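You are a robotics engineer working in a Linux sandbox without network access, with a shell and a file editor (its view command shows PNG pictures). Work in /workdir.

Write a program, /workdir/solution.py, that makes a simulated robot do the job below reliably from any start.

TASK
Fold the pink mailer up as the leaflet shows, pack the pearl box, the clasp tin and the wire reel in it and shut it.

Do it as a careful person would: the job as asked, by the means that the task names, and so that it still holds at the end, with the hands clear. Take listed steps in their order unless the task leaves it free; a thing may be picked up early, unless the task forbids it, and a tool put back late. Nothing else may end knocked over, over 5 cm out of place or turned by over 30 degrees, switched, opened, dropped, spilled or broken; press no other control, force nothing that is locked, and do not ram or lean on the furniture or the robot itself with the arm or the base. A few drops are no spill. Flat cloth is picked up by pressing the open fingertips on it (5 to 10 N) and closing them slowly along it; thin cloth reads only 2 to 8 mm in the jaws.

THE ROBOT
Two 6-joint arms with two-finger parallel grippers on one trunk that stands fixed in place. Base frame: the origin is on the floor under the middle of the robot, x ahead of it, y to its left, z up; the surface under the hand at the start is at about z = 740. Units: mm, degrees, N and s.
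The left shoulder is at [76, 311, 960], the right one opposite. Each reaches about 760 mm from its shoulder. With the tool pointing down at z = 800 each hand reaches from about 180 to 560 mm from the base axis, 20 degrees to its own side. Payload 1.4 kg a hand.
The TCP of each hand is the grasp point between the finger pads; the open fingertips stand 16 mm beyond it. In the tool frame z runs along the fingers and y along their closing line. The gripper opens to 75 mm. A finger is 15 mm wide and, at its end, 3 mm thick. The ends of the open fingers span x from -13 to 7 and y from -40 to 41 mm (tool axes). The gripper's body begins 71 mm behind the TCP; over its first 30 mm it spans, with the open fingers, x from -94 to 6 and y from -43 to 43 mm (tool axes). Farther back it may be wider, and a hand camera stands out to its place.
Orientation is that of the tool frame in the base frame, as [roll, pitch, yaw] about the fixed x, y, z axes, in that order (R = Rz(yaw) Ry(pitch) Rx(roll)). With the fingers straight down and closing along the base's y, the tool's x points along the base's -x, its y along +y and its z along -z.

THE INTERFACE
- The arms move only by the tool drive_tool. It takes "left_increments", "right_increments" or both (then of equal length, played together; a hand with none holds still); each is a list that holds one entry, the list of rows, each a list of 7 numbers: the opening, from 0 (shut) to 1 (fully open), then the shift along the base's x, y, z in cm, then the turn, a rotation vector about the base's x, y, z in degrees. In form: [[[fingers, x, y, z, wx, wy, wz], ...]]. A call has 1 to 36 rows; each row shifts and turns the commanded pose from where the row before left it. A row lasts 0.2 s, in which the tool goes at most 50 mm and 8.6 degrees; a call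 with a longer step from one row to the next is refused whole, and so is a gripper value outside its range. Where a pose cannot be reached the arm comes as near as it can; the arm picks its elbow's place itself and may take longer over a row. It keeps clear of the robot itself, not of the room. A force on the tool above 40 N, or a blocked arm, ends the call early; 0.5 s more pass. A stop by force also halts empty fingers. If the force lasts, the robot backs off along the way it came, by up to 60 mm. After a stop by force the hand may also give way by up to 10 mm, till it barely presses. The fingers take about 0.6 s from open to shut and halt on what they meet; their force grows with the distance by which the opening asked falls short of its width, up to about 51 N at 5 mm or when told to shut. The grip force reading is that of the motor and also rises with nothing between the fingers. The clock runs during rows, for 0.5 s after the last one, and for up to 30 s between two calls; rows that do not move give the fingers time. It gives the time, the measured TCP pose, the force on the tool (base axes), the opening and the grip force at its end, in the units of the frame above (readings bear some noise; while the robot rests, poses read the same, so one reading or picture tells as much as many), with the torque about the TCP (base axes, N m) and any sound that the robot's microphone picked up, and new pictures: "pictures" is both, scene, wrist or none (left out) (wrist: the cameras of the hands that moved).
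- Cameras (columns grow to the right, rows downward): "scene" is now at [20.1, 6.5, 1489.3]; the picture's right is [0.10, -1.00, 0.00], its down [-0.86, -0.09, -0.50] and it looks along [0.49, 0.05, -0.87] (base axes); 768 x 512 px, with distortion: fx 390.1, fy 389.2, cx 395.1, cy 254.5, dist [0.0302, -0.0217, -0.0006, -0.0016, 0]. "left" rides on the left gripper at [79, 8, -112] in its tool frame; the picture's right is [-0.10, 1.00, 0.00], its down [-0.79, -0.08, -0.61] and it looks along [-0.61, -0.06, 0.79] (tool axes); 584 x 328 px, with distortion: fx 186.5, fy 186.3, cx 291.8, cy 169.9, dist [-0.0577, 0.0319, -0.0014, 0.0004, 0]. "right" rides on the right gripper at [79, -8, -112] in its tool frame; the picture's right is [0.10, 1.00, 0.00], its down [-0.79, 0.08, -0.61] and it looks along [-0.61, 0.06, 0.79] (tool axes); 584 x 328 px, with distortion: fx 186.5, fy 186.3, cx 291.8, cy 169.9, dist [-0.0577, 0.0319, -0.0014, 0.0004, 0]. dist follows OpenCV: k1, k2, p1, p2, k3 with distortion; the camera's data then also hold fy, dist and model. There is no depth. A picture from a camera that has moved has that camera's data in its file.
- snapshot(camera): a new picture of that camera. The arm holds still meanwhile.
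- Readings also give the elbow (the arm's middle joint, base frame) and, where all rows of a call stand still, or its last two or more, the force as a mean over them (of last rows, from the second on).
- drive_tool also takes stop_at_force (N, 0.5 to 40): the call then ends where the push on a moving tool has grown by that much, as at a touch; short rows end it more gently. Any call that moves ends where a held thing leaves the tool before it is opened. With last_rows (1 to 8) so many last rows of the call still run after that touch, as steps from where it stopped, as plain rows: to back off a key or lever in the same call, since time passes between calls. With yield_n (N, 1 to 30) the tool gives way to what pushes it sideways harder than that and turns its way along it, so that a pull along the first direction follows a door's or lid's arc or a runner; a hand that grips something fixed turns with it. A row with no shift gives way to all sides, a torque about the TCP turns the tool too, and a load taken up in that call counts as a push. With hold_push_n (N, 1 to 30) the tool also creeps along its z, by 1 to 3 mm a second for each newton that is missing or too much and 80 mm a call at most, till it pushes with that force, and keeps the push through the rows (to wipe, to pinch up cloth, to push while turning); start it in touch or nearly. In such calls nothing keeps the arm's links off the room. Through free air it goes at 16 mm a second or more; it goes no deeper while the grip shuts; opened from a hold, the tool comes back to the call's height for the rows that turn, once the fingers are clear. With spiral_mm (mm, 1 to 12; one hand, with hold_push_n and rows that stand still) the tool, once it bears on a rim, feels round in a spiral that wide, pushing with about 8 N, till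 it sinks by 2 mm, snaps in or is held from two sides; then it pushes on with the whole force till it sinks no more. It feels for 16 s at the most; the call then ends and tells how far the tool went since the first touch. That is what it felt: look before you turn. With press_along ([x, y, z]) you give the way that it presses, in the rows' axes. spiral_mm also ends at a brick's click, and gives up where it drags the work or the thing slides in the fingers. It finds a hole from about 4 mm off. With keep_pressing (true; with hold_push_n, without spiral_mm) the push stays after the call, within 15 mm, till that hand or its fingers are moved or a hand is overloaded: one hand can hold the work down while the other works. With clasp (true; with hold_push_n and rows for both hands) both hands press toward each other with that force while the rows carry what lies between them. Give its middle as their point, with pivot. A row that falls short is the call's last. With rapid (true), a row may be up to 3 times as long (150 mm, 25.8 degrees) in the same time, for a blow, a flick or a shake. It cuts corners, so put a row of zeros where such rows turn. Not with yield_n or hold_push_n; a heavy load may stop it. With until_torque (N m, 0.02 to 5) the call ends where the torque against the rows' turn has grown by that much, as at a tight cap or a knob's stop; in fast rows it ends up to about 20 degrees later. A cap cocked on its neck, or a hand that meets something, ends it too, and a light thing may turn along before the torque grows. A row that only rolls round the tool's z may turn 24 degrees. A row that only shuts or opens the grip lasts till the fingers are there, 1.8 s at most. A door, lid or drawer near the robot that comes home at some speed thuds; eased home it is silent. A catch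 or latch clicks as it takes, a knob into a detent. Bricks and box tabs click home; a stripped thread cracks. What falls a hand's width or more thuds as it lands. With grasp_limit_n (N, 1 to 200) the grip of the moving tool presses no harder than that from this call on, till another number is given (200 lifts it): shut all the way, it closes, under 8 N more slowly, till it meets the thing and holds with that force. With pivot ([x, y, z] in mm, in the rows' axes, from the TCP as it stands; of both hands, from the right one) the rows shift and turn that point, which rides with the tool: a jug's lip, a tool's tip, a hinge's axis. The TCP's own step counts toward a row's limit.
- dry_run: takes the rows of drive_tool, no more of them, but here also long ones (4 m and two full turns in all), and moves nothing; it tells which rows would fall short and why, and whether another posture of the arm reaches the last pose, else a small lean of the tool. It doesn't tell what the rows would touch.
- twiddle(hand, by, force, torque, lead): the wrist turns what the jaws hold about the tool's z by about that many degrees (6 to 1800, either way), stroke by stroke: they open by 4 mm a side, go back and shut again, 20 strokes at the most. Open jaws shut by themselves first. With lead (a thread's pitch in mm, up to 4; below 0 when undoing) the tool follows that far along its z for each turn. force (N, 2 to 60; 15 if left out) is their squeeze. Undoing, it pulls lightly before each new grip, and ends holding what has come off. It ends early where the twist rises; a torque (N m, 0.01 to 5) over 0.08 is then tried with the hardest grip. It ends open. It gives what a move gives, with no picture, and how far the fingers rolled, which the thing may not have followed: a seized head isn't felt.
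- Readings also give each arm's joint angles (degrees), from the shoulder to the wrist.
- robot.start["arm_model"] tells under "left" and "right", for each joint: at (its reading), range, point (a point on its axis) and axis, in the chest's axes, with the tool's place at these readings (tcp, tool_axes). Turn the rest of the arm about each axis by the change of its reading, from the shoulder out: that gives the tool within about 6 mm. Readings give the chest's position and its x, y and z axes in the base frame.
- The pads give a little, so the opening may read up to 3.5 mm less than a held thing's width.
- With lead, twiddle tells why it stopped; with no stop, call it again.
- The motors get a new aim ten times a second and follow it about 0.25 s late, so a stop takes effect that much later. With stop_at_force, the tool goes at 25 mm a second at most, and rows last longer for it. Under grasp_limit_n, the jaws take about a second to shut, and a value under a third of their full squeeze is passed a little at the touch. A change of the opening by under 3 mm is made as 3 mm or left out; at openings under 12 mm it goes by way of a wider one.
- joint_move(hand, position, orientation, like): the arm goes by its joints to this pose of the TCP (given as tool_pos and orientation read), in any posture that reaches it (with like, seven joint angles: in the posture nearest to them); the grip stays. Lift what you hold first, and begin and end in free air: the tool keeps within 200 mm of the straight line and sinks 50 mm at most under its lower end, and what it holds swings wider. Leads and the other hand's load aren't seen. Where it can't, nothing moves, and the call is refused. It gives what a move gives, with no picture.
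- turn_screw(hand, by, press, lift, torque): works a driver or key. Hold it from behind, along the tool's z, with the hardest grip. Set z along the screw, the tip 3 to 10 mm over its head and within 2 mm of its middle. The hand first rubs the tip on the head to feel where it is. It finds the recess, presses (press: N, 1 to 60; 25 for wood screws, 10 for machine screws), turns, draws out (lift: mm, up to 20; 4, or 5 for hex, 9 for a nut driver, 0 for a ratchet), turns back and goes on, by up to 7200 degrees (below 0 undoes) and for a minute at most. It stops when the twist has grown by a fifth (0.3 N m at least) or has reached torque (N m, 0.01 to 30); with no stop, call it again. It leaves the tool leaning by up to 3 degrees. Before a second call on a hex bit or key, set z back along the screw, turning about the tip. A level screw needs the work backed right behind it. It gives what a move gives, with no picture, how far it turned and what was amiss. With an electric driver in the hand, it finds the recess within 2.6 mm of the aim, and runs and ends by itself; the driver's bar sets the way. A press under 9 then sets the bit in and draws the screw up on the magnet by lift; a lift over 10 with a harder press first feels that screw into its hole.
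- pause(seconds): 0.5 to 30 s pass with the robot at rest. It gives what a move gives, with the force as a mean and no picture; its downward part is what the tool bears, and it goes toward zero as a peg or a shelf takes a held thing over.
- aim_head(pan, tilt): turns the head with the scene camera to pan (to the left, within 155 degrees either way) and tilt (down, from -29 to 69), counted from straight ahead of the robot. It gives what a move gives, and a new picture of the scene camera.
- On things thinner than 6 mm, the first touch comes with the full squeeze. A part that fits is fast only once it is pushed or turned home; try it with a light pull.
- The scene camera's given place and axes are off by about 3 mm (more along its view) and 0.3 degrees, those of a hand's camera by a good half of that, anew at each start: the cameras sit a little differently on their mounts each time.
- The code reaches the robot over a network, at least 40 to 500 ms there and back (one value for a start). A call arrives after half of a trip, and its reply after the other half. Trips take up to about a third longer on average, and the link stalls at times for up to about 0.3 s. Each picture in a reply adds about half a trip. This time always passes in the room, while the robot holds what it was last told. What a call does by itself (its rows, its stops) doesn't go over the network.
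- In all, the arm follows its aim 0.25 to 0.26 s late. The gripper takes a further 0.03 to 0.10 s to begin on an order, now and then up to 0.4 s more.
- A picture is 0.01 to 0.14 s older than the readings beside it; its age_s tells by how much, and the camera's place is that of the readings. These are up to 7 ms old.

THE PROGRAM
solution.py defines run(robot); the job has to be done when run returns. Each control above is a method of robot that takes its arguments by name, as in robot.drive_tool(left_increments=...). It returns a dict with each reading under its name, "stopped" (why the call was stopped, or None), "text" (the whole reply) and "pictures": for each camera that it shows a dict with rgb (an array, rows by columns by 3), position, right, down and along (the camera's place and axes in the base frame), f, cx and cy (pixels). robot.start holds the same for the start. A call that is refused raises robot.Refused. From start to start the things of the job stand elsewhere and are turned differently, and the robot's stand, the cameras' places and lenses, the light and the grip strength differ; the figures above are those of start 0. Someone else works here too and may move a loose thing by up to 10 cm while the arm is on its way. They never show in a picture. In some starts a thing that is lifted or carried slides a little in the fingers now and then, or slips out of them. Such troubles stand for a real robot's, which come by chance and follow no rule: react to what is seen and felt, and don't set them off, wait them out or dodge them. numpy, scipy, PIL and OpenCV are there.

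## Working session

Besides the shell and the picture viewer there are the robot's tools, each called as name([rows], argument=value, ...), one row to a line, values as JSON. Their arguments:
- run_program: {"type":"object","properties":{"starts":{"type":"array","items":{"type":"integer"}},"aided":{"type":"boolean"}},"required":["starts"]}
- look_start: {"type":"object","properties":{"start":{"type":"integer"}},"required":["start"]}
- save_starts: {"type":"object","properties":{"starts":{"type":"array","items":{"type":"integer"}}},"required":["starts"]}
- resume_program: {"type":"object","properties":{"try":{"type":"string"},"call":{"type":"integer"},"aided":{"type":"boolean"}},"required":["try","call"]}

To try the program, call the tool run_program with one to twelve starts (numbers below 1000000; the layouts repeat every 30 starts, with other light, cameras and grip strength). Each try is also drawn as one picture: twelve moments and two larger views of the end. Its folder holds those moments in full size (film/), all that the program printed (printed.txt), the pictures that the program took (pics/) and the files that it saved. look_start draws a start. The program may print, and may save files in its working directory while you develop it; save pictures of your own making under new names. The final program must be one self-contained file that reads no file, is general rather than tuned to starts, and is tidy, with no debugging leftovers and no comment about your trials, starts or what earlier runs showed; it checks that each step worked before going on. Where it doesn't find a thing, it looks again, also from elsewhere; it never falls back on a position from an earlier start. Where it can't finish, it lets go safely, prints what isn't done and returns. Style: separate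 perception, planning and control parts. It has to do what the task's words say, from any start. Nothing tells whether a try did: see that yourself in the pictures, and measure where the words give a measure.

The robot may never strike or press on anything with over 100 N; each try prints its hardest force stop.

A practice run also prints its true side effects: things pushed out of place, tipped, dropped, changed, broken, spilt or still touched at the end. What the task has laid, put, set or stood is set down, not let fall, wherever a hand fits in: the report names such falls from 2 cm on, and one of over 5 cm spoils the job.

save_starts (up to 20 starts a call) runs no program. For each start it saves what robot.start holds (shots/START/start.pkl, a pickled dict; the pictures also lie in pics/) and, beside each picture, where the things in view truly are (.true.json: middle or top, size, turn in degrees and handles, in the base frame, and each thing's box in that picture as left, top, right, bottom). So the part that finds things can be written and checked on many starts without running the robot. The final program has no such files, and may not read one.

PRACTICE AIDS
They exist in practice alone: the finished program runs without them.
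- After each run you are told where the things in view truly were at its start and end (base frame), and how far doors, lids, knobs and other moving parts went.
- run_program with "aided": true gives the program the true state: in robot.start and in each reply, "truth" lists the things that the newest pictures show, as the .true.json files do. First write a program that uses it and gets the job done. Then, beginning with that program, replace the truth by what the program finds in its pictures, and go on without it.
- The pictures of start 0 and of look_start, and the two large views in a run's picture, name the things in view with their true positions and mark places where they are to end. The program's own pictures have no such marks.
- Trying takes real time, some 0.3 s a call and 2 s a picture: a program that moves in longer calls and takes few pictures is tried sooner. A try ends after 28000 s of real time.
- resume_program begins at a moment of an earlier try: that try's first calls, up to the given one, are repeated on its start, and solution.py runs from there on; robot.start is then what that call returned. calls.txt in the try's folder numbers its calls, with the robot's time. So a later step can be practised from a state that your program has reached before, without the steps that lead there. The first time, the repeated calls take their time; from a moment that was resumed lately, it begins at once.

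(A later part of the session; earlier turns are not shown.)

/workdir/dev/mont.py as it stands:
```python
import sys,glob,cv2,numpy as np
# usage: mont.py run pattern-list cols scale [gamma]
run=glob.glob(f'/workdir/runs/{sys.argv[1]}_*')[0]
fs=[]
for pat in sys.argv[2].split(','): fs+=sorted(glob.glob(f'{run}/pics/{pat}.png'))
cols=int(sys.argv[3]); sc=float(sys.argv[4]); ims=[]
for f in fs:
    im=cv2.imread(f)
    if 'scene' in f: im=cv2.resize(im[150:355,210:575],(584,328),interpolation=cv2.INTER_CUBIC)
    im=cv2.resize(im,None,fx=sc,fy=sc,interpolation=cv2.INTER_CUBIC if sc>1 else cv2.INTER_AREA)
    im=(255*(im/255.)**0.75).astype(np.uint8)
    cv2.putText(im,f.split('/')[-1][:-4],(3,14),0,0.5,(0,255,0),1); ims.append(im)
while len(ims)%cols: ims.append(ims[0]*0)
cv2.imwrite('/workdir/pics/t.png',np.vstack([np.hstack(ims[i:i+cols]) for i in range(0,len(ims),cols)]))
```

```bash
cd /workdir; tail -c +28900 /tmp/s2.txt; python3 dev/mont.py 074 '*scene' 5 0.55
```

```text
],floor+8)+R[:,2]*5,R)
def pick(x,h,name,el=57):
    it=x.spy.items[name]; c=vec(*it['centre'][:2]); base=vec(60,-300*SIGN[h]); hd=np.degrees(np.arctan2(*(c-base)[::-1]))
    opts=[it['yaw']+k*180 for k in (0,1)] if name=='pearl box' else [hd]
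    P=max((item_pose(c,heading_axes(a,el),740) for a in opts),key=lambda P: ease(x.m[h].model,P)); print(name,'ease',ease(x.m[h].model,P))
    x.m.travel({h:Goal(P.shifted(EZ*70),72)}); x.m.move({h:[Goal(P.shifted(EZ*2),72)]}); x.m.settle(h); x.m.set_gap({h:0},limit=25); print('gap',x.m[h].gap,x.m[h].force)
    x.m.move({h:[Goal(P.shifted(EZ*130))]}); print('up',x.m[h].gap,x.m[h].force)
def pull(x,h,name,to,el=42,press=4):
    c=vec(*x.spy.items[name]['centre'][:2],756); base=vec(60,-300*SIGN[h]); hd=np.degrees(np.arctan2(*(c[:2]-base)[::-1])); R=heading_axes(hd,el); e=vec(*to,756)
    x.m.travel({h:Goal(Pose(c+EZ*60,R))}); x.m.move({h:[Goal(Pose(c+EZ*8,R))]}); x.m.settle(h)
    F=-EZ*press; x.m.move({h:[Goal(Pose(c+EZ*2,R),0,F),Goal(Pose(e+EZ*2,R),0,F+unit(e-c)*press*0.5)]},speed=70,keep_trim=True)
    P=x.m[h].tip; x.m.move({h:[Goal(P),Goal(P.shifted(EZ*60))]}); x.see(); print('pulled',x.spy.items[name]['centre'],x.spy.items[name]['yaw'])
SPOT={'pearl box':(0,4,0),'clasp tin':(-52,0,-30),'wire reel':(54,0,-30)}
def place(x,h,name,el=57):
    X0,Y0,az=SPOT[name]; P=item_pose((X0,Y0),slant(h,az,el,0),5); w=x.m[h].gap+9
    x.travel(**{h:Goal(P.shifted(vec(SIGN[h]*130,-50,130)))}); x.move(**{h:[Goal(P.shifted(vec(0,-30,95))),Goal(P.shifted(EZ*60)),Goal(P.shifted(EZ*6))]}); x.m.settle(h)
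    x.move(**{h:[Goal(P.shifted(-EZ*1),0,-EZ*1)]},speed=40,keep_trim=True); x.m.set_gap({h:w}); x.show('placed',h)
    x.move(**{h:[Goal(P.shifted(EZ*60),w),Goal(P.shifted(vec(0,-30,95)),w),Goal(P.shifted(vec(SIGN[h]*130,-50,130)),w)]}); x.see()
    it=x.spy.items[name]; print(name,x.M.inverse().apply(vec(*it['centre'])),it['yaw'],it['tilt'])
def gate(h): return G((SIGN[h]*200,-50,190),slant(h,75,45,0))
def curl(x,top=138,lean=-33):
    h=RIGHT; lid0=x.spy.ang['lid']+x.spy.ang['back wall']-88
    x.travel(right=G((230,-20,190),slant(h,70,30,-60)))
    x.travel(right=curl_goal(lid0,0,gap=36,back=55)); x.move(right=curl_goal(lid0,0,gap=36)); x.m.settle(h)
    x.m.set_gap({h:0},limit=200); x.see(); x.show('grip',h)
    push(x,[curl_goal(lean*s,top*s,load=1) for s in np.linspace(0,1,8)[1:]],speed=70)
    x.m.settle(h,tolerance=2); x.spy.pause(seconds=3); x.see(); x.show('held',h,LEFT)
    push(x,[curl_goal(lean*0.8,top*0.8),curl_goal(-14,84),curl_goal(5,76),curl_goal(12,72)],speed=80); x.spy.pause(seconds=1.5); x.see(); x.show('fwd',h)
    x.move(right=[curl_goal(2,78),curl_goal(2,78,gap=30),curl_goal(2,78,gap=30,back=75)],speed=60); x.see(); x.show('off',h)
def fold_wing(x,h,top=140,trace=True):
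    L=x.spy.ang['lid']+x.spy.ang['back wall']-88; fg=lambda b,**k: fold_wing_goal(h,b,L,d=36,a=58,az=83,el=12,**k); s=fg(-22,load=0)
    x.travel(**{h:Goal(s.pose.shifted(vec(SIGN[h]*60,0,10)),s.gap)}); x.move(**{h:s}); x.m.settle(h,tolerance=2)
    for seq in ((0,20,45),(70,90),(105,118),(130,top)):
        push(x,[fg(b) for b in seq],speed=50)
        if trace: x.see(); x.show(f'{seq[-1]}',h)
    x.spy.pause(seconds=3)
    g=fg(75,load=0,lift=6)
    push(x,[fg(b,load=0) for b in (120,105,90)]+[g,Goal(g.pose.shifted(vec(SIGN[h]*70,0,0)),g.gap)],speed=60); x.see(); x.show('off',h)
SPOT={'pearl box':(0,5,0,57,0),'clasp tin':(-51,2,90,74,11),'wire reel':(53,2,90,74,11)}
def place(x,h,name):
    X0,Y0,az,el,lean=SPOT[name]; P=item_pose((X0,Y0),turn(EX*lean)@slant(h,az,el,0),3+lean*0.4); w=x.m[h].gap+9
    way=[vec(SIGN[h]*110,-50,130),vec(0,-25,95),vec(0,-6,55)]
    x.travel(**{h:Goal(P.shifted(way[0]))}); x.move(**{h:[Goal(P.shifted(v)) for v in way[1:]]+[Goal(P.shifted(EZ*14))]},speed=90); x.m.settle(h)
    x.move(**{h:[Goal(P.shifted(EZ*1),0,-EZ*0.5)]},speed=25,keep_trim=True); x.m.set_gap({h:w}); x.show('placed',h)
    x.move(**{h:[Goal(P.shifted(v),w) for v in way[::-1]]}); x.see()
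    it=x.spy.items[name]; print(name,x.M.inverse().apply(vec(*it['centre'])),it['yaw'],it['tilt'])
def curl(x,top=138,lean=-33):
    h=RIGHT; lid0=x.spy.ang['lid']+x.spy.ang['back wall']-88
    x.travel(right=gate(h)); x.travel(right=curl_goal(lid0,0,gap=36,back=80)); x.move(right=curl_goal(lid0,0,gap=36)); x.m.settle(h)
    x.m.set_gap({h:0},limit=200); x.see(); x.show('grip',h)
    push(x,[curl_goal(lean*s,top*s,load=1) for s in np.linspace(0,1,8)[1:]],speed=70)
    x.m.settle(h,tolerance=2); x.spy.pause(seconds=3); x.see(); x.show('held',h,LEFT)
    push(x,[curl_goal(lean*0.8,top*0.8),curl_goal(-14,84),curl_goal(5,76),curl_goal(12,72)],speed=80); x.spy.pause(seconds=1.5); x.see(); x.show('fwd',h)
    x.move(right=[curl_goal(2,78),curl_goal(2,78,gap=30),curl_goal(2,78,gap=30,back=85)],speed=60); x.see(); x.show('off',h)
def backstop(X0=-28,off=0,F=0): return Goal(Pose(vec(X0,63+off,50),slant(LEFT,100,30,92)),0,-EY*F)
def tuck_in_goal(L,t,r=36,X0=-28,S=(55,62,-20),E=(38,36,-55),lift=5,load=1):
    P=Mailer(None).folded(lid_angles(L,88,t)).placements()['tuck']; n,u=P.R[:,2],P.R[:,1]
    R=slant(RIGHT,*(vec(*S)+(vec(*E)-S)*np.clip((L+t-82)/94,0,1)))
    N=(35+4.3*(t-72))/r; Ml=40+2.4*max(L,0)+1.5*max(0,L-25)
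    T=np.clip((Ml-N*(r+109.5*cos(t)))/(109.5*sin(t)),-0.6*N,0.6*N)
    return Goal(Pose(P.apply(vec(X0,229+r,-lift)),R),0,load*(N*n+T*u))
TUCK=[(12,82),(25,88),(38,98),(48,110),(56,114),(63,113),(69,108)]
def tuck_in(x):
    a=x.spy.ang; L,t=a['lid']+a['back wall']-88,a['tuck']; s=tuck_in_goal(L,t,load=0,lift=16); b=backstop(off=3)
    x.travel(**{h:gate(h) for h in SIDES})
    x.travel(left=Goal(b.pose.shifted(vec(-110,8,25))),right=Goal(s.pose.shifted(vec(110,-20,25))))
    x.move(left=[Goal(b.pose.shifted(vec(0,16,0))),b],right=s); x.m.settle(*SIDES,tolerance=1.5); x.see(); x.show('ready',*SIDES)
    for L,t in TUCK:
        g=tuck_in_goal(L,t); x.move(right=g,left=backstop(F=max(0,g.force[1]-0.8)),speed=40,keep_trim=True); x.see(); x.show(f'{L} {t}',*SIDES)
    x.m.settle(RIGHT); x.see(); x.show('settled',*SIDES)
def backstop(X0=-28,off=0,F=0): return Goal(Pose(vec(X0,63+off,50),slant(LEFT,95,28,92)),0,-EY*F)
def take_front(x,h,press=9,to=None):
    x.travel(**{h:front_grip(h,gap=36,back=70)}); x.move(**{h:front_grip(h,gap=36)}); x.m.settle(h)
    x.m.set_gap({h:0},limit=200)
    if to is not None: x.M=to; x.move(**{h:front_grip(h)},speed=60); x.m.settle(h)
    g=front_grip(h,press=press); x.move(**{h:g},keep_trim=True); x.held=(h,g,[]); x.see(); x.show('front',h)
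def grasps(model,h,c,yaw=None,el=None):
    hd=np.degrees(np.arctan2(*(c-model.foot[:2])[::-1])); out=[]
    turns=[(hd+d,abs(d)*0.05) for d in (0,-30,30,-60,60,-90,90)] if yaw is None else [(yaw+k+d,abs(d)*0.9) for k in (0,180) for d in (0,-12,12,-24,24)]
    for a,cost in turns:
        for e in ([el] if el else (90,82,74,66,57,50,45)):
            for lean in ([0] if el else (0,-6,6,-12,12)):
                R=turn(vec(cos(a),sin(a),0)*lean)@heading_axes(a,e); P=item_pose(c,R,740+abs(lean)*0.45); E=min(ease(model,P)+8,ease(model,P.shifted(EZ*60))+8)
                if E>0: out.append((cost+abs(lean)*2+abs(e-70)*0.1+2*max(0,15-E),a-hd,e,lean,E,P))
    return sorted(out,key=lambda o:o[0])
def pick(x,h,name,el=None):
    it=x.spy.items[name]; c=vec(*it['centre'][:2]); o=grasps(x.m[h].model,h,c,it['yaw'] if name=='pearl box' else None,el)[0]; P=o[-1]; print(name,np.round(o[:-1]))
    x.m.travel({h:Goal(P.shifted(EZ*60),68)}); x.m.move({h:[Goal(P.shifted(EZ*22),68)]}); x.m.settle(h); x.m.move({h:[Goal(P.shifted(EZ*1),68)]},speed=35,keep_trim=True); x.m.set_gap({h:0},limit=25); print('gap',x.m[h].gap,x.m[h].force)
    x.m.move({h:[Goal(P.shifted(EZ*60))]}); print('up',x.m[h].gap,x.m[h].force)
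    if x.m[h].gap<35: raise Failure('missed')
    return o
def put(x,h,o,to):
    model=x.m[h].model; hd=np.degrees(np.arctan2(*(vec(*to)-model.foot[:2])[::-1])); R=turn(vec(cos(hd),sin(hd),0)*o[3]*0)@heading_axes(hd,o[2]); P=item_pose(to,R,740)
    x.m.travel({h:Goal(P.shifted(EZ*60))}); x.m.move({h:[Goal(P.shifted(EZ*14))]}); x.m.settle(h); x.m.move({h:[Goal(P.shifted(EZ),0,-EZ*0.5)]},speed=25,keep_trim=True)
    x.m.set_gap({h:68}); x.m.move({h:[Goal(P.shifted(EZ*70),68)]}); x.m.travel({h:Goal(Pose(vec(270,-SIGN[h]*400,930),tool_axes(-EZ,-EX)),68)}); x.see()

def curl(x,top=116,lean=-25,phi=68):
    h=RIGHT; lid0=x.spy.ang['lid']+x.spy.ang['back wall']-88; cg=lambda L,t,**k: curl_goal(L,t,phi,**k)
    if x.m[h].gap>4 or x.tip(h).p[0]>100:
        x.travel(right=gate(h)); x.travel(right=cg(lid0,0,gap=36,back=80)); x.move(right=cg(lid0,0,gap=36)); x.m.settle(h)
        x.m.set_gap({h:0},limit=200); x.see(); x.show('grip',h)
    push(x,[cg(lean*s,top*s,load=1) for s in np.linspace(0,1,8)[1:]],speed=70)
    x.m.settle(h,tolerance=2); x.spy.pause(seconds=3); x.see(); x.show('held',h,LEFT)
    push(x,[cg(lean*0.8,top*0.8),cg(-10,72),cg(5,65),cg(16,62)],speed=80); x.spy.pause(seconds=1.5); x.see(); x.show('fwd',h)
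    x.move(right=[cg(3,66),cg(3,66,gap=30),cg(3,66,gap=30,back=85)],speed=60); x.see(); x.show('off',h)
def tuck_in_goal(L,t,r=36,X0=-28,S=(55,66,-20),E=(38,36,-55),lift=5,load=1):
    P=Mailer(None).folded(lid_angles(L,88,t)).placements()['tuck']; n,u=P.R[:,2],P.R[:,1]
    R=slant(RIGHT,*(vec(*S)+(vec(*E)-S)*np.clip((L+t-76)/100,0,1)))
    N=(35+4.3*(t-60))/r; Ml=40+2.4*max(L,0)+1.5*max(0,L-25)
    T=np.clip((Ml-N*(r+109.5*cos(t)))/(109.5*sin(t)),-0.6*N,0.6*N)
    return Goal(Pose(P.apply(vec(X0,229+r,-lift)),R),0,load*(N*n+T*u))
TUCK=[(12,72),(25,80),(38,94),(48,109),(56,114),(63,113),(69,108)]

def land(x,h,g,speed=30):
    a=x.m[h]; a.trim=a.trim+a.model.joints(a.goal.pose)-a.model.joints(a.tip); old=a.model.joints(a.goal.pose)-a.model.joints(a.tip)
    a.goal=replace(a.goal,pose=a.tip); a.trim=a.aim-a.aim_for(a.goal); x.m.move({h:[g]},speed=speed,keep_trim=True)
def pick(x,h,name,el=None):
    it=x.spy.items[name]; c=vec(*it['centre'][:2]); o=grasps(x.m[h].model,h,c,it['yaw'] if name=='pearl box' else None,el)[0]; P=o[-1]; print(name,np.round(o[:-1]))
    x.m.travel({h:Goal(P.shifted(EZ*70),68)}); x.m.move({h:[Goal(P.shifted(EZ*22),68)]}); land(x,h,Goal(P,68)); print('miss',x.m[h].tip.p-P.p); x.m.set_gap({h:0},limit=30)
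    x.m.move({h:[Goal(P.shifted(EZ*60))]}); print('up',x.m[h].gap,x.m[h].force)
    if x.m[h].gap<35: raise Failure('missed')
    return o
def put(x,h,o,to):
    model=x.m[h].model; hd=np.degrees(np.arctan2(*(vec(*to)-model.foot[:2])[::-1])); R=turn(vec(cos(hd),sin(hd),0)*o[3]*0)@heading_axes(hd,o[2]); P=item_pose(to,R,740+abs(o[3])*0.45)
    x.m.travel({h:Goal(P.shifted(EZ*60))}); x.m.move({h:[Goal(P.shifted(EZ*16))]}); land(x,h,Goal(P.shifted(EZ)))
    x.m.set_gap({h:68}); x.m.move({h:[Goal(P.shifted(EZ*70),68)]}); x.m.travel({h:Goal(Pose(vec(270,-SIGN[h]*400,930),tool_axes(-EZ,-EX)),68)}); x.see()
def place(x,h,name):
    X0,Y0,az,el,lean=SPOT[name]; P=item_pose((X0,Y0),turn(EX*lean)@slant(h,az,el,0),3+lean*0.4); w=x.m[h].gap+9
    way=[vec(SIGN[h]*110,-50,130),vec(0,-25,95),vec(0,-6,55)]
    x.travel(**{h:Goal(P.shifted(way[0]))}); x.move(**{h:[Goal(P.shifted(v)) for v in way[1:]]+[Goal(P.shifted(EZ*18))]},speed=90)
    land(x,h,x.W(h,Goal(P.shifted(EZ)))); x.show('placed',h); x.m.set_gap({h:w})
    x.move(**{h:[Goal(P.shifted(v),w) for v in way[::-1]]}); x.see()
    it=x.spy.items[name]; print(name,x.M.inverse().apply(vec(*it['centre'])),it['yaw'],it['tilt'])
def fold_wing(x,h,top=138,trace=True):
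    L=x.spy.ang['lid']+x.spy.ang['back wall']-88; fg=lambda b,**k: fold_wing_goal(h,b,L,d=36,a=60,az=84,el=np.interp(b,(85,120),(28,17)),**k); s=fg(-22,load=0)
    x.travel(**{h:Goal(s.pose.shifted(vec(SIGN[h]*50,0,15)),s.gap)}); x.move(**{h:s}); x.m.settle(h,tolerance=2)
    for seq in ((0,20,45,70,90),(105,118,130,top)):
        push(x,[fg(b) for b in seq],speed=50)
        if trace: x.see(); x.show(f'{seq[-1]}',h)
    x.spy.pause(seconds=3)
    g=fg(70,load=0,lift=6)
    push(x,[fg(b,load=0) for b in (120,105,90)]+[g,Goal(g.pose.shifted(vec(SIGN[h]*60,0,10)),g.gap)],speed=60); x.see(); x.show('off',h)
```

View /workdir/pics/t.png

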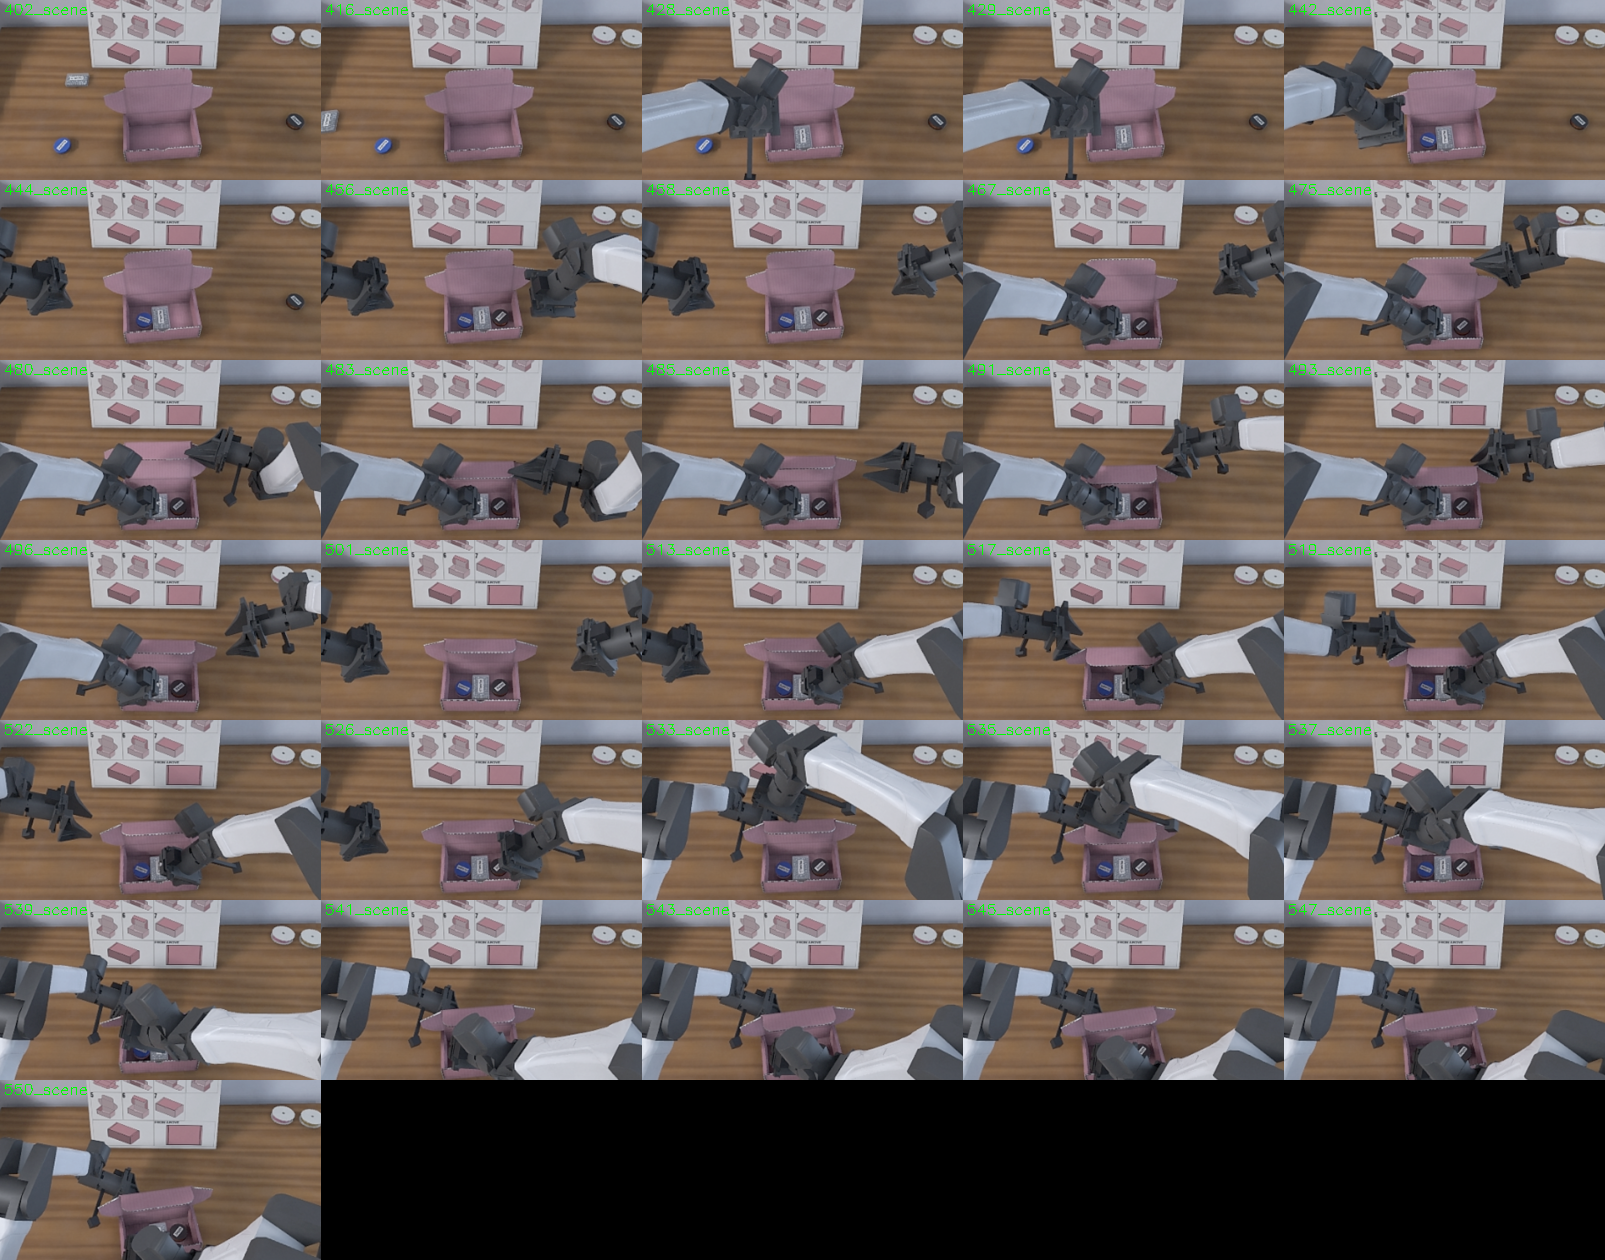

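View /workdir/pics/leaf.png

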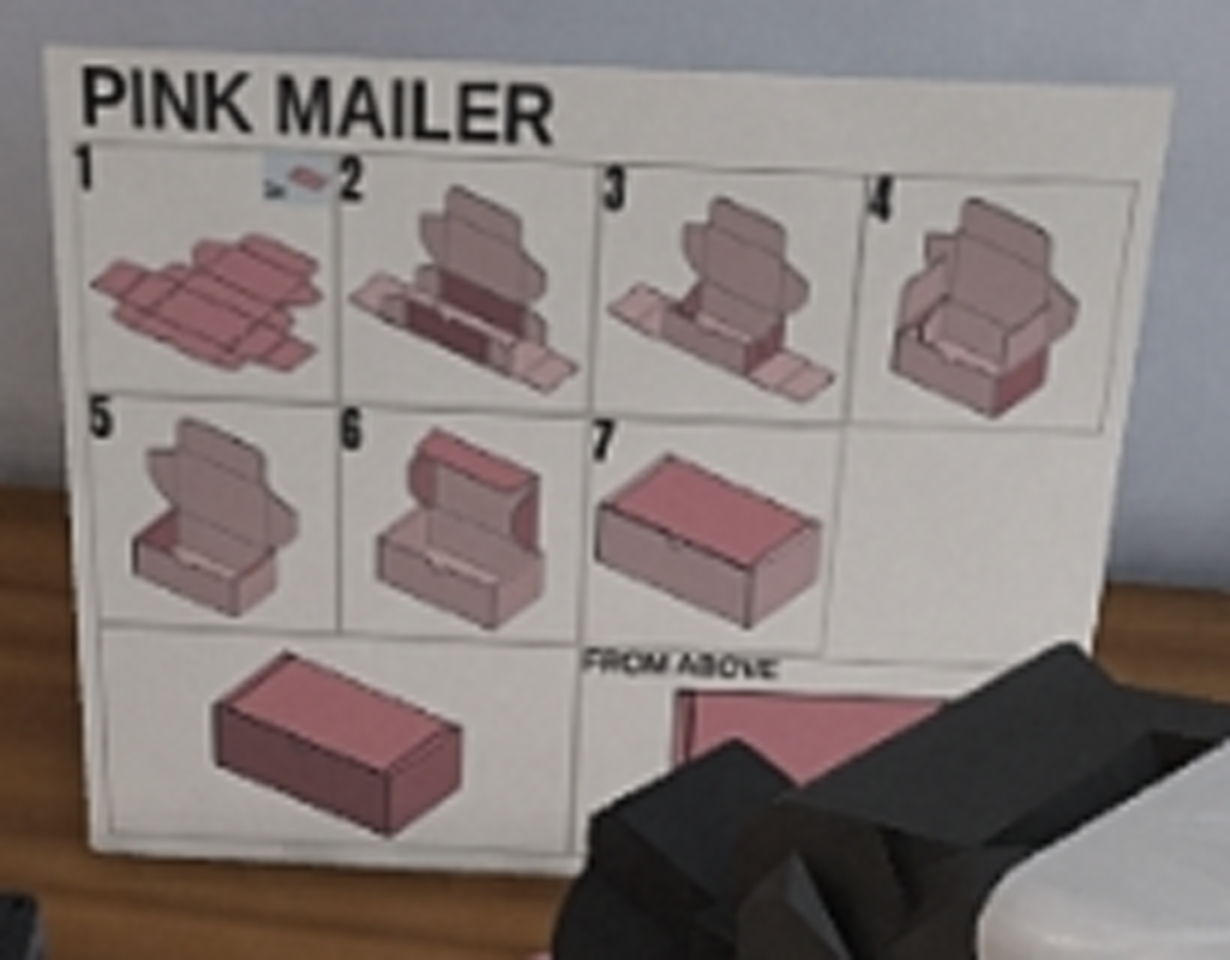

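```bash
cd /workdir; for r in 059 060 061 062 063 064 065 066 067 068 069; do echo "== $r"; sed -E 's/ (LBE|LFE|LIW|LOW|LWT|RBE|RFE|RIW|ROW|RWT|FW)[0-9-]+\??//g; s/ r\[[^]]*\]//g; s/ +/ /g' runs/${r}_start8/printed.txt | tr '\n' '|' | sed -E 's/\| ([0-9]+ -?[0-9]+ -?[0-9]+ [0-9]+)/ => \1/g' | tr '|' '\n' | sed -E 's/^([0-9]+ [^:]*):.*=>/\1 =>/' | cut -c1-110 | tr '\n' ';' | cut -c1-1500; echo; done
```

```text
== 059
 MARGIN right [148. 52.3 243.1] [ 9.1 60. 13.5 109.1 50.6 -86.4]; ! 372 right hand out of reach, approached as far as the arm can: row 1 (row 1: joint 4 at its end (1 is at th; MARGIN right [-22. 42.3 213.1] [ 28.9 63.2 13.5 88.9 51.7 -60.4];377 ready => 447 -4 -83 0 BW91 LLW80 lid21 RLW79;379 40 5 => 447 -4 -83 0 BW91 LLW80 lid20 RLW79;381 55 14 => 447 -4 -83 0 BW91 LLW80 lid20 RLW79;383 59 30 => 447 -4 -83 0 BW91 LLW79 lid20 RLW79;385 56 60 => 447 -4 -83 0 BW91 LLW79 lid20 RLW79;387 51 90 => 447 -4 -83 0 BW91 LLW79 lid20 RLW79;389 51 113 => 447 -4 -83 0 BW91 LLW79 lid20 RLW79;391 60 115 => 447 -4 -83 0 BW91 LLW79 lid20 RLW79;393 68 114 => 447 -4 -83 0 BW91 LLW79 lid20 RLW79;397 settled => 447 -4 -83 0 BW91 LLW79 lid20 RLW79;CKPT curled 397;

== 060
 MARGIN left [-222.3 -62.3 134.3] [ 36.5 7.4 177.8 -81.5 126.7 4.7]; MARGIN right [219.4 -65.5 134.3] [ 19.7 7.9 176.9 -86. 104.2 2.4]; MARGIN right [160. 46.8 224.4] [ 2.8 65.6 13.5 118.4 37.9 -113. ]; ! 366 right hand out of reach, approached as far as the arm can: row 3 (row 3: joint 4 at its end (1 is at th;367 gate => 444 -4 -85 0 BW91 LLW83 lid24 RLW83;373 ready => 444 -4 -85 0 BW91 LLW83 lid24 RLW83;375 40 5 => 441 -4 -85 17 BW91? LLW84 lid25 RLW84;377 55 14 => 425 -5 -85 46 BW91 LLW84 lid25 RLW84;379 59 30 => 346 -12 -85 123 BW91 LLW84? lid23 RLW84?;381 56 60 => 352 -12 -85 119 BW91 LLW84? lid23 RLW82;383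 51 90 => 352 -12 -85 119 BW91 LLW84? lid23 RLW82;385 51 113 => 352 -12 -85 119 BW91 LLW84? lid23 RLW82;387 60 115 => 352 -12 -85 119 BW91 LLW84? lid23 RLW82;389 68 114 => 352 -12 -85 119 BW91 LLW84? lid23 RLW82;393 settled => 346 -8 -85 119 BW91 LLW84? lid23 RLW82;CKPT curled 393;

== 061
369 ready => 444 -4 -85 0 BW91 LLW83 lid24 RLW83;371 lid 24 => 442 -4 -84 0 BW91 LLW83 lid24 RLW83;373 lid 32 => 437 -4 -83 0 BW91 LLW83 lid23 RLW83;375 lid 42 => 427 -6 -82 0 BW91 LLW83 lid23 RLW83;377 lid 52 => 420 -8 -80 0 BW91 LLW83 lid23 RLW82; MARGIN right [115. 34.2 247.1] [ 8.3 51. 34.9 101.5 36. -100.6]; ! 380 right hand out of reach, approached as far as the arm can: row 2 (row 2: joint 4 at its end (1 is at th;385 58 8 => 396 2 -73 4 BW91 LLW82 lid23 RLW80 tuck12;387 63 22 => 392 3 -74 0 BW91 LLW86 lid34 RLW86 tuck14;389 64 40 => 394 5 -74 0 BW91? LLW88 lid50 RLW88;391 61 60 => 394 5 -74 0 BW91? LLW88 lid53 RLW88 tuck3;393 56 80 => 394 4 -74 1 BW91? LLW88 lid52 RLW88 tuck3;395 53 100 => 394 5 -74 1 BW91? LLW88 lid51 RLW88 tuck2;397 53 114 => 394 5 -74 0 BW91? LLW88 lid50 RLW88 tuck2;399 61 116 => 394 5 -74 0 BW91? LLW88 lid50 RLW88 tuck2;CKPT curled 399;

== 062
348 wall => 440 -4 -86 0 BW89 RLW-3?;357 grip => 440 -4 -86 0 BW89 RLW-3;359 0.3 => 440 -4 -86 0 BW87 lid-7 RLW-3 tuck37;361 0.6 => 440 -4 -86 0 BW85 lid-14 RLW-3 tuck79; MARGIN right [ 62. 84.5 145.6] [ 7. 62.6 100.7 -89.6 24.4 92.5];363 1 => 440 -4 -86 0 BW84 lid-27 RLW-10 tuck134;366 held => 440 -4 -86 0 BW85 lid-27 RLW-11 tuck136;[ 6.9 62.6 100.1 -89.4 23.7 92.1];368 back => 440 -4 -86 0 BW87 lid-20 tuck86;370 straight => 439 -4 -87 0 BW91 lid-4 tuck14;372 off => 439 -4 -87 0 BW91 lid-10 tuck41;375 done => 439 -4 -87 0 BW91 lid-10 tuck41;CKPT curled 375;

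== 063
 ! 380 right hand out of reach, approached as far as the arm can: row 2 (row 2: joint 4 at its end (1 is at th;to 40.6 F [ 0.3 1.3 -0.3] rest 0.3 lid 0.0; later 0.3 0.0;to 0.3 F [-1. -0.1 -1.9] rest 0.3 lid 0.0; later 0.3 0.0;to 0.3 F [ 0.7 0.6 -2. ] rest 0.3 lid 0.0; later 0.3 0.0;to 0.3 F [-0.8 -1.4 0.9] rest 0.3 lid 0.0; later 0.3 0.0;to 0.3 F [-0.7 -0.6 0.1] rest 0.3 lid 0.0; later 0.3 0.0;to 0.3 F [-1. -2.4 0.4] rest 0.3 lid 0.0; later 0.3 0.0;

== 064
to -7.4 F [ 0.9 -2.2 1.1] rest 15.1 lid -13.0; later 15.1 -13.0;to 57.9 F [ 1. -2.3 -1.3] rest 31.0 lid -9.1; later 31.0 -9.1;to 81.2 F [ 0.9 0.4 -1.5] rest 31.0 lid -9.3; later 31.0 -9.3;to 107.6 F [-1.4 0.2 -4. ] rest 47.5 lid -13.0; later 47.5 -13.0;to 58.6 F [ 0.3 -2.4 -1.2] rest 47.6 lid -9.7; later 47.6 -9.7;to 30.5 F [-1. -0.6 0.8] rest 31.7 lid -9.3; later 31.7 -9.4;

== 065
369 hold => 444 -4 -85 0 BW91 LLW83 lid23 RLW83;375 grip => 444 -4 -85 0 BW91 LLW79 lid19 RLW78;378 bent => 445 -3 -84 0 BW88 LLW50 lid16 RLW52 tuck73;380 off => 444 -4 -85 0 BW88 LLW48 lid20 RLW51 tuck40;CKPT bent 380;385 ready => 444 -4 -85 0 BW89 LLW48 lid20 RLW51 tuck40;387 36 54 => 444 -5 -85 0 BW89? LLW44 lid26 RLW50 tuck65;389 44 72 => 444 -5 -85 0 BW89? LLW39 lid26 RLW46 tuck87;391 48 92 => 444 -5 -85 0 BW89? LLW38 lid26 RLW44 tuck108;393 50 111 => 444 -5 -85 0 BW89? LLW40 lid21 RLW43 tuck56;395 59 112 => 444 -5 -85 0 BW90 LLW40 lid21 RLW43? tuck56;397 67 109 => 444 -5 -85 0 BW90? LLW40 lid21 RLW43? tuck56;401 settled => 443 -5 -85 0 BW90? LLW40 lid21 RLW43? tuck56;CKPT in 401;

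== 066
368 hold => 444 -4 -85 0 BW91 LLW83 lid23 RLW83;376 grip => 444 -4 -85 0 BW91 LLW81 lid22 RLW80;379 low => 443 -5 -86 0 BW91? LLW89 lid62 RLW88 tuck2; MARGIN right [ 40. -24.3 161.8] [ 57.4 37.2 145.3 -91.1 133.5 -83.8];382 bent => 446 -4 -85 1 BW91? LLW88 lid35 RLW85 tuck54;384 off => 445 -5 -85 0 BW88 LLW86 lid35 RLW85 tuck28;CKPT bent 384;388 ready => 445 -5 -85 0 BW89 LLW86 lid34 RLW85 tuck29;390 46 48 => 445 -5 -85 0 BW89? LLW88 lid49 RLW88 tuck41;392 50 70 => 445 -5 -85 0 BW89? LLW88 lid61 RLW88 tuck40;394 50 92 => 455 1 -79 0 BW89? LLW89 lid64 RLW88 tuck40;396 51 110 => 464 8 -72 0 BW89? LLW89 lid70 RLW88 tuck38;398 59 111 => 465 8 -71 0 BW89? LLW89 lid76 RLW89 tuck38;400 67 109 => 468 11 -69 0 BW89? LLW89 lid80 RLW89 tuck36;404 settled => 468 11 -69 0 BW89? LLW89 lid82 RLW89 tuck32;CKPT in 404;

== 067
348 wall => 439 -5 -86 0 BW89 RLW-3?; ! 350 right hand out of reach, approached as far as the arm can: row 1 (row 1: the arm would meet the other a; ! 351 right hand out of reach, approached as far as the arm can: row 1 (row 1: the arm would meet the other a; ! 352 right hand out of reach, approached as far as the arm can: row 1 (row 1: the arm would meet the other a; ! 353 right hand out of reach, approached as far as the arm can: row 1 (row 1: the arm would meet the other a; ! 354 right hand out of reach, approached as far as the arm can: row 1 (row 1: the arm would meet the other a; ! 355 right hand out of reach, approached as far as the arm can: row 1 (row 1: the arm would meet the other a; ! 356 right hand out of reach, approached as far as the arm can: row 1 (row 1: the arm would meet the other a; ! 357 right hand out of reach, approached as far as the arm can: row 4 (row 4: the arm would meet the other a; ! 358 right hand out of reach, approached as far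 as the arm can: row 1 (row 1: the arm would meet the other a;finger el65 roll0 +X 2: -0.7 (-8.6,3.8) 4: -0.8 (-8.0,5.2) 6: -0.9 (-8.8,4.7) 8: -1.0 (-8.6,5.4) 10: -14.6 (-0; ! 363 right hand out of reach, approached as far as the arm can: row 5 (row 5: the arm would meet the other a; ! 364 right hand out of reach, approached as far as the arm can: row 3 (row 3: the arm would meet the other a; ! 365 right hand out of reach, approached as far as the arm can: row 1 (row 1: the arm would meet the other a; ! 366 right hand ou

== 068
348 wall => 439 -4 -86 0 BW89 RLW-3?;finger -Y 2.0: 1.7 (4.5,6.3) 3.5: 2.5 (2.7,6.7) 5.0: 2.5 (3.5,8.4) 6.5: 2.7 (5.3,9.1) 8.0: 4.2 (6.6,8.1) 9.5: ;finger +Y 2.0: 1.1 (3.3,9.1) 3.5: 2.4 (3.9,8.1) 5.0: 3.9 (2.5,6.8) 6.5: 20.0 (2.8,3.7) ([442.0, -6.0, 742.0], ;table 2.0: 1.9 (1.1,14.5) 3.5: 1.7 (5.3,14.4) 5.0: 1.9 (7.4,14.6) 6.5: 1.9 (5.4,14.9) 8.0: 11.4 (3.2,9.9) 9.5:;

== 069
 MARGIN right [ 62. -20.3 166. ] [ 7.8 45.1 132.9 -92.9 25.1 94.2];370 fwd => 436 -6 -89 1 BW91 lid4 RLW-2 tuck80;372 off => 436 -6 -88 0 BW91 lid-4 tuck80;CKPT curled 375; MARGIN right [150.8 65.6 177.7] [ 13.8 54. 38.4 87.2 52.2 -86.3]; ! 380 right hand out of reach, approached as far as the arm can: row 2 (row 2: joint 4 at its end (1 is at th;386 grip => 416 20 -77 0 BW91 lid-4 tuck65;392 in => 412 19 -78 4 BW90 LLW70 lid2 RLW71 tuck65;394 out => 414 18 -78 0 BW90 LLW38 lid-2 RLW40 tuck65;CKPT creased 395;400 ready => 414 18 -78 0 BW90 LLW38 lid-2 RLW40 tuck65;405 in => 370 12 -79 0 BW90 LLW38 RLW40 tuck65;407 lid 24 => 350 11 -78 0 BW91 LLW38 RLW40 tuck65;409 lid 56 => 331 10 -77 0 BW91 LLW38 RLW40 tuck65;412 off => 330 10 -77 0 BW91 LLW38 RLW40 tuck65;CKPT wings 413;420 ready => 330 10 -77 0 BW91 LLW38 RLW40 tuck65;422 32 76 => 312 6 -76 0 BW91 LLW38 lid12 RLW40 tuck99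;424 41 88 => 291 0 -71 0 BW91 LLW38 lid2 RLW39 tuck81;426 49 102 => 283 -2 -70 0 BW91 LLW38 lid2 RLW39 tuck80;428 54 112 => 271 -6 -68 0 BW91 LLW38 lid2 RLW39 tuck79;430 62 112 => 267 -7 -68 0 BW91 LLW38 lid2 RLW39 tuck79;432 68 110 => 266 -8 -68 0 BW91 LLW38 lid2 RLW39 tuck79; ! 433 right hand out of reach, approached as far as the arm can: row 2 (row 2: the arm would meet the robot's;434 settled => 266 -8 -68 0 BW91 LLW38 lid2 RLW39 tuck79;CKPT in 434;
```

```bash
cd /workdir; cat dev/clear.py; ls dev
```

```text
# offline clearance checker
exec(''.join(open('/workdir/src/'+f).read() for f in ('a_geom.py','b_arm.py','c_mailer.py','f_control.py')))
np.set_printoptions(precision=0, suppress=True, linewidth=200)
exec(open('/workdir/dev/steps.py').read())
def MM(cx=400,cy=0,yaw=-90): return Pose(vec(cx,cy,740),turn(EZ*yaw))
def _box(x,y,z,st=9):
    g=[np.linspace(a,b,max(2,int((b-a)/st)+2)) for a,b in (x,y,z)]
    P=np.stack(np.meshgrid(*g),-1).reshape(-1,3); m=np.zeros(len(P),bool)
    for k,(a,b) in enumerate((x,y,z)): m|=(P[:,k]==a)|(P[:,k]==b)
    return P[m]
def _cyl(a,b,r,st=12):
    a=vec(*a);b=vec(*b);d=unit(b-a);u=unit(np.cross(d,vec(.3,.5,.81)));v=np.cross(d,u)
    return np.array([a+(b-a)*t+r*(u*cos(p)+v*sin(p)) for t in np.linspace(0,1,int(np.linalg.norm(b-a)/st)+2) for p in np.linspace(0,360,max(4,int(6.3*r/st)),endpoint=False)])
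import functools
@functools.lru_cache(None)
def hand_parts(h,gap):
    def fing(ds):
        F=[]
        for d in ds:
            th=3+d*0.17
            for x in np.linspace(-5-0.95*d,4,int(d/7)+3):
                for y in (0,th):
                    F+=[(x,gap/2+y,-d),(x,-gap/2-y,-d)]
        return np.array(F)
    cy=-8*SIGN[h]
    return dict(tip=fing([0,4,8]),finger=fing(np.linspace(16,87,13)),body=_box((-97,3),(-43,43),(-117,-87)),motor=_cyl((-47,0,-117),(-47,0,-215),31),
                cam=np.vstack([_box((62,92),(cy-13,cy+13),(-150,-124)),_cyl((-20,0,-150),(70,cy,-138),5)]))
def hand_pts(h,g,M):
    m=ArmModel(h); w=M@g.pose; q=m.joints(w); pts=m.chain(q)[0]; Mi=M.inverse()
    P={k:g.pose.apply(v) for k,v in hand_parts(h,g.gap).items()}
    P['wrist']=Mi.apply(_cyl(pts[4]+0.35*(pts[4]-pts[3]),pts[3]+0.4*(pts[3]-pts[4]),36)); P['fore']=Mi.apply(_cyl(pts[3],pts[3]+0.8*(pts[2]-pts[3]),36,18))
    ax=m.chain(q)[1][4]*-SIGN[h]
    P['j5']=Mi.apply(_cyl(pts[4]+ax*30,pts[4]+ax*100,31))
    return P,q
def pdist(P,name,pose):
    L=pose.inverse().apply(P); O=PANELS[name].outline[:,:2]; A=O; B=np.roll(O,-1,0); E=B-A; D=L[:,None,:2]-A
    t=np.clip((D*E).sum(-1)/(E*E).sum(-1),0,1); d=np.linalg.norm(D-t[...,None]*E,axis=-1).min(1)
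    ins=(((A[:,1]>L[:,1:2])!=(B[:,1]>L[:,1:2]))&(L[:,:1]<A[:,0]+(L[:,1:2]-A[:,1])*E[:,0]/(E[:,1]+1e-9))).sum(1)%2==1
    d[ins]=0; r=np.hypot(d,L[:,2]).min()-1.5
    z=L[ins,2]
    if len(z) and z.min()<0<z.max() and r<5: r=-min(-z.min(),z.max())
    return r
def check(goals,ang={},M=MM(),tag='',thr=12,quiet=False):
    from scipy.spatial import cKDTree
    pl=Mailer(M).folded(ang).placements(); H={}; out=[]; o=''
    OL={n:pl[n].apply(PANELS[n].outline) for n in PANELS}; lo={n:v.min(0) for n,v in OL.items()}; hi={n:v.max(0) for n,v in OL.items()}
    for h,g in goals.items():
        H[h],q=hand_pts(h,g,M); m=ArmModel(h); w=g.seen_from(M); d=1.06*m.wind_up(q,w.force,w.pose.apply(w.contact))
        mg=min(m.margin(w.pose),(q+d-JOINT_LOW).min(),(JOINT_HIGH-q-d).min(),q[2]-35)
        o+=f' {h[0]} q{q} mg{mg:.0f} wind{np.linalg.norm(m.read_tcp(q).p-m.read_tcp(q+d).p):.0f}'; out.append((mg+5,h[0]+'.joint'))
        for k,P in H[h].items():
            if k=='tip': continue
            lo_,hi_=P.min(0),P.max(0)
            if k!='finger': out.append((P[:,2].min(),f'{h[0]}.{k}-table'))
            W=M.apply(P); out.append((np.hypot(np.maximum(W[:,0]-156,0),np.maximum(abs(W[:,2]-886)-7,0)).min(),f'{h[0]}.{k}-plate'))
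            for n in PANELS:
                if ((lo[n]-hi_)>35).any() or ((lo_-hi[n])>35).any(): continue
                if k=='finger' and pl[n].apply(PANELS[n].outline)[:,2].max()<4: continue
                out.append((pdist(P,n,pl[n])+(5 if k=='finger' else 0),f'{h[0]}.{k}-{n}'))
    if len(H)==2:
        T={k:cKDTree(v) for k,v in H[RIGHT].items()}
        for a,P in H[LEFT].items():
            for b in T: out.append((T[b].query(P)[0].min()-10,f'{a}-{b}'))
    for h,g in goals.items():
        w=M@g.pose; out.append(((w.apply(vec(76,0,-127))[0]-170)/2,h[0]+'.camx')); mm=ArmModel(h); out.append(((mm.chain(mm.joints(w))[0][4][0]-175)/2,h[0]+'.wx'))
    out.sort()
    if not quiet: print(tag,o,'|',', '.join(f'{n} {d:.0f}' for d,n in out if d<thr and 'joint' not in n))
    return out
import itertools
def best(cands,f,n=5):
    res=[]
    for c in cands:
        o=sorted(sum(f(*c),[])); res.append((o[0][0],c,o[:3]))
    for r in sorted(res,key=lambda r:-r[0])[:n]: print(r[1],[(round(a),b) for a,b in r[2]])

def optimise(f,x0,sig,n=250,cap=25,seed=0,lo=None,hi=None):
    rng=np.random.default_rng(seed); x=np.array(x0,float); sig=np.array(sig,float)
    def sc(x):
        o=sorted(sum(f(*x),[])); d=np.minimum([a for a,b in o[:40]],cap); return -3*np.log(np.exp(-d/3).sum()),o
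    b,o=sc(x)
    for k in range(n):
        y=x+sig*rng.normal(size=len(x))*(rng.random(len(x))<0.6)*(1-0.8*k/n)
        if lo is not None: y=np.clip(y,lo,hi)
        y=np.round(y); c,p=sc(y)
        if c>b: x,b,o=y,c,p
    print([int(v) for v in x],[(round(a),b) for a,b in o[:6]]); return x
c1.py
c2.py
c3.py
c4.py
c5.py
c6.py
c7.py
cal.pkl
calib.txt
cam.py
clear.py
e1.py
e10.py
e11.py
e12.py
e13.py
e14.py
e15.py
e16.py
e17.py
e18.py
e19.py
e2.py
e20.py
e21.py
e22.py
e23.py
e24.py
e25.py
e26.py
e27.py
e28.py
e29.py
e3.py
e30.py
e31.py
e32.py
e33.py
e34.py
e35.py
e4.py
e5.py
e6.py
e7.py
e8.py
e9.py
flat.py
h.py
kin.py
last.sh
lay.py
lib0.py
lib1.py
mk.sh
model.py
mont.py
off.py
steps.py
t.py
t1.py
t2.py
t3.py
t4.py
t5.py
```

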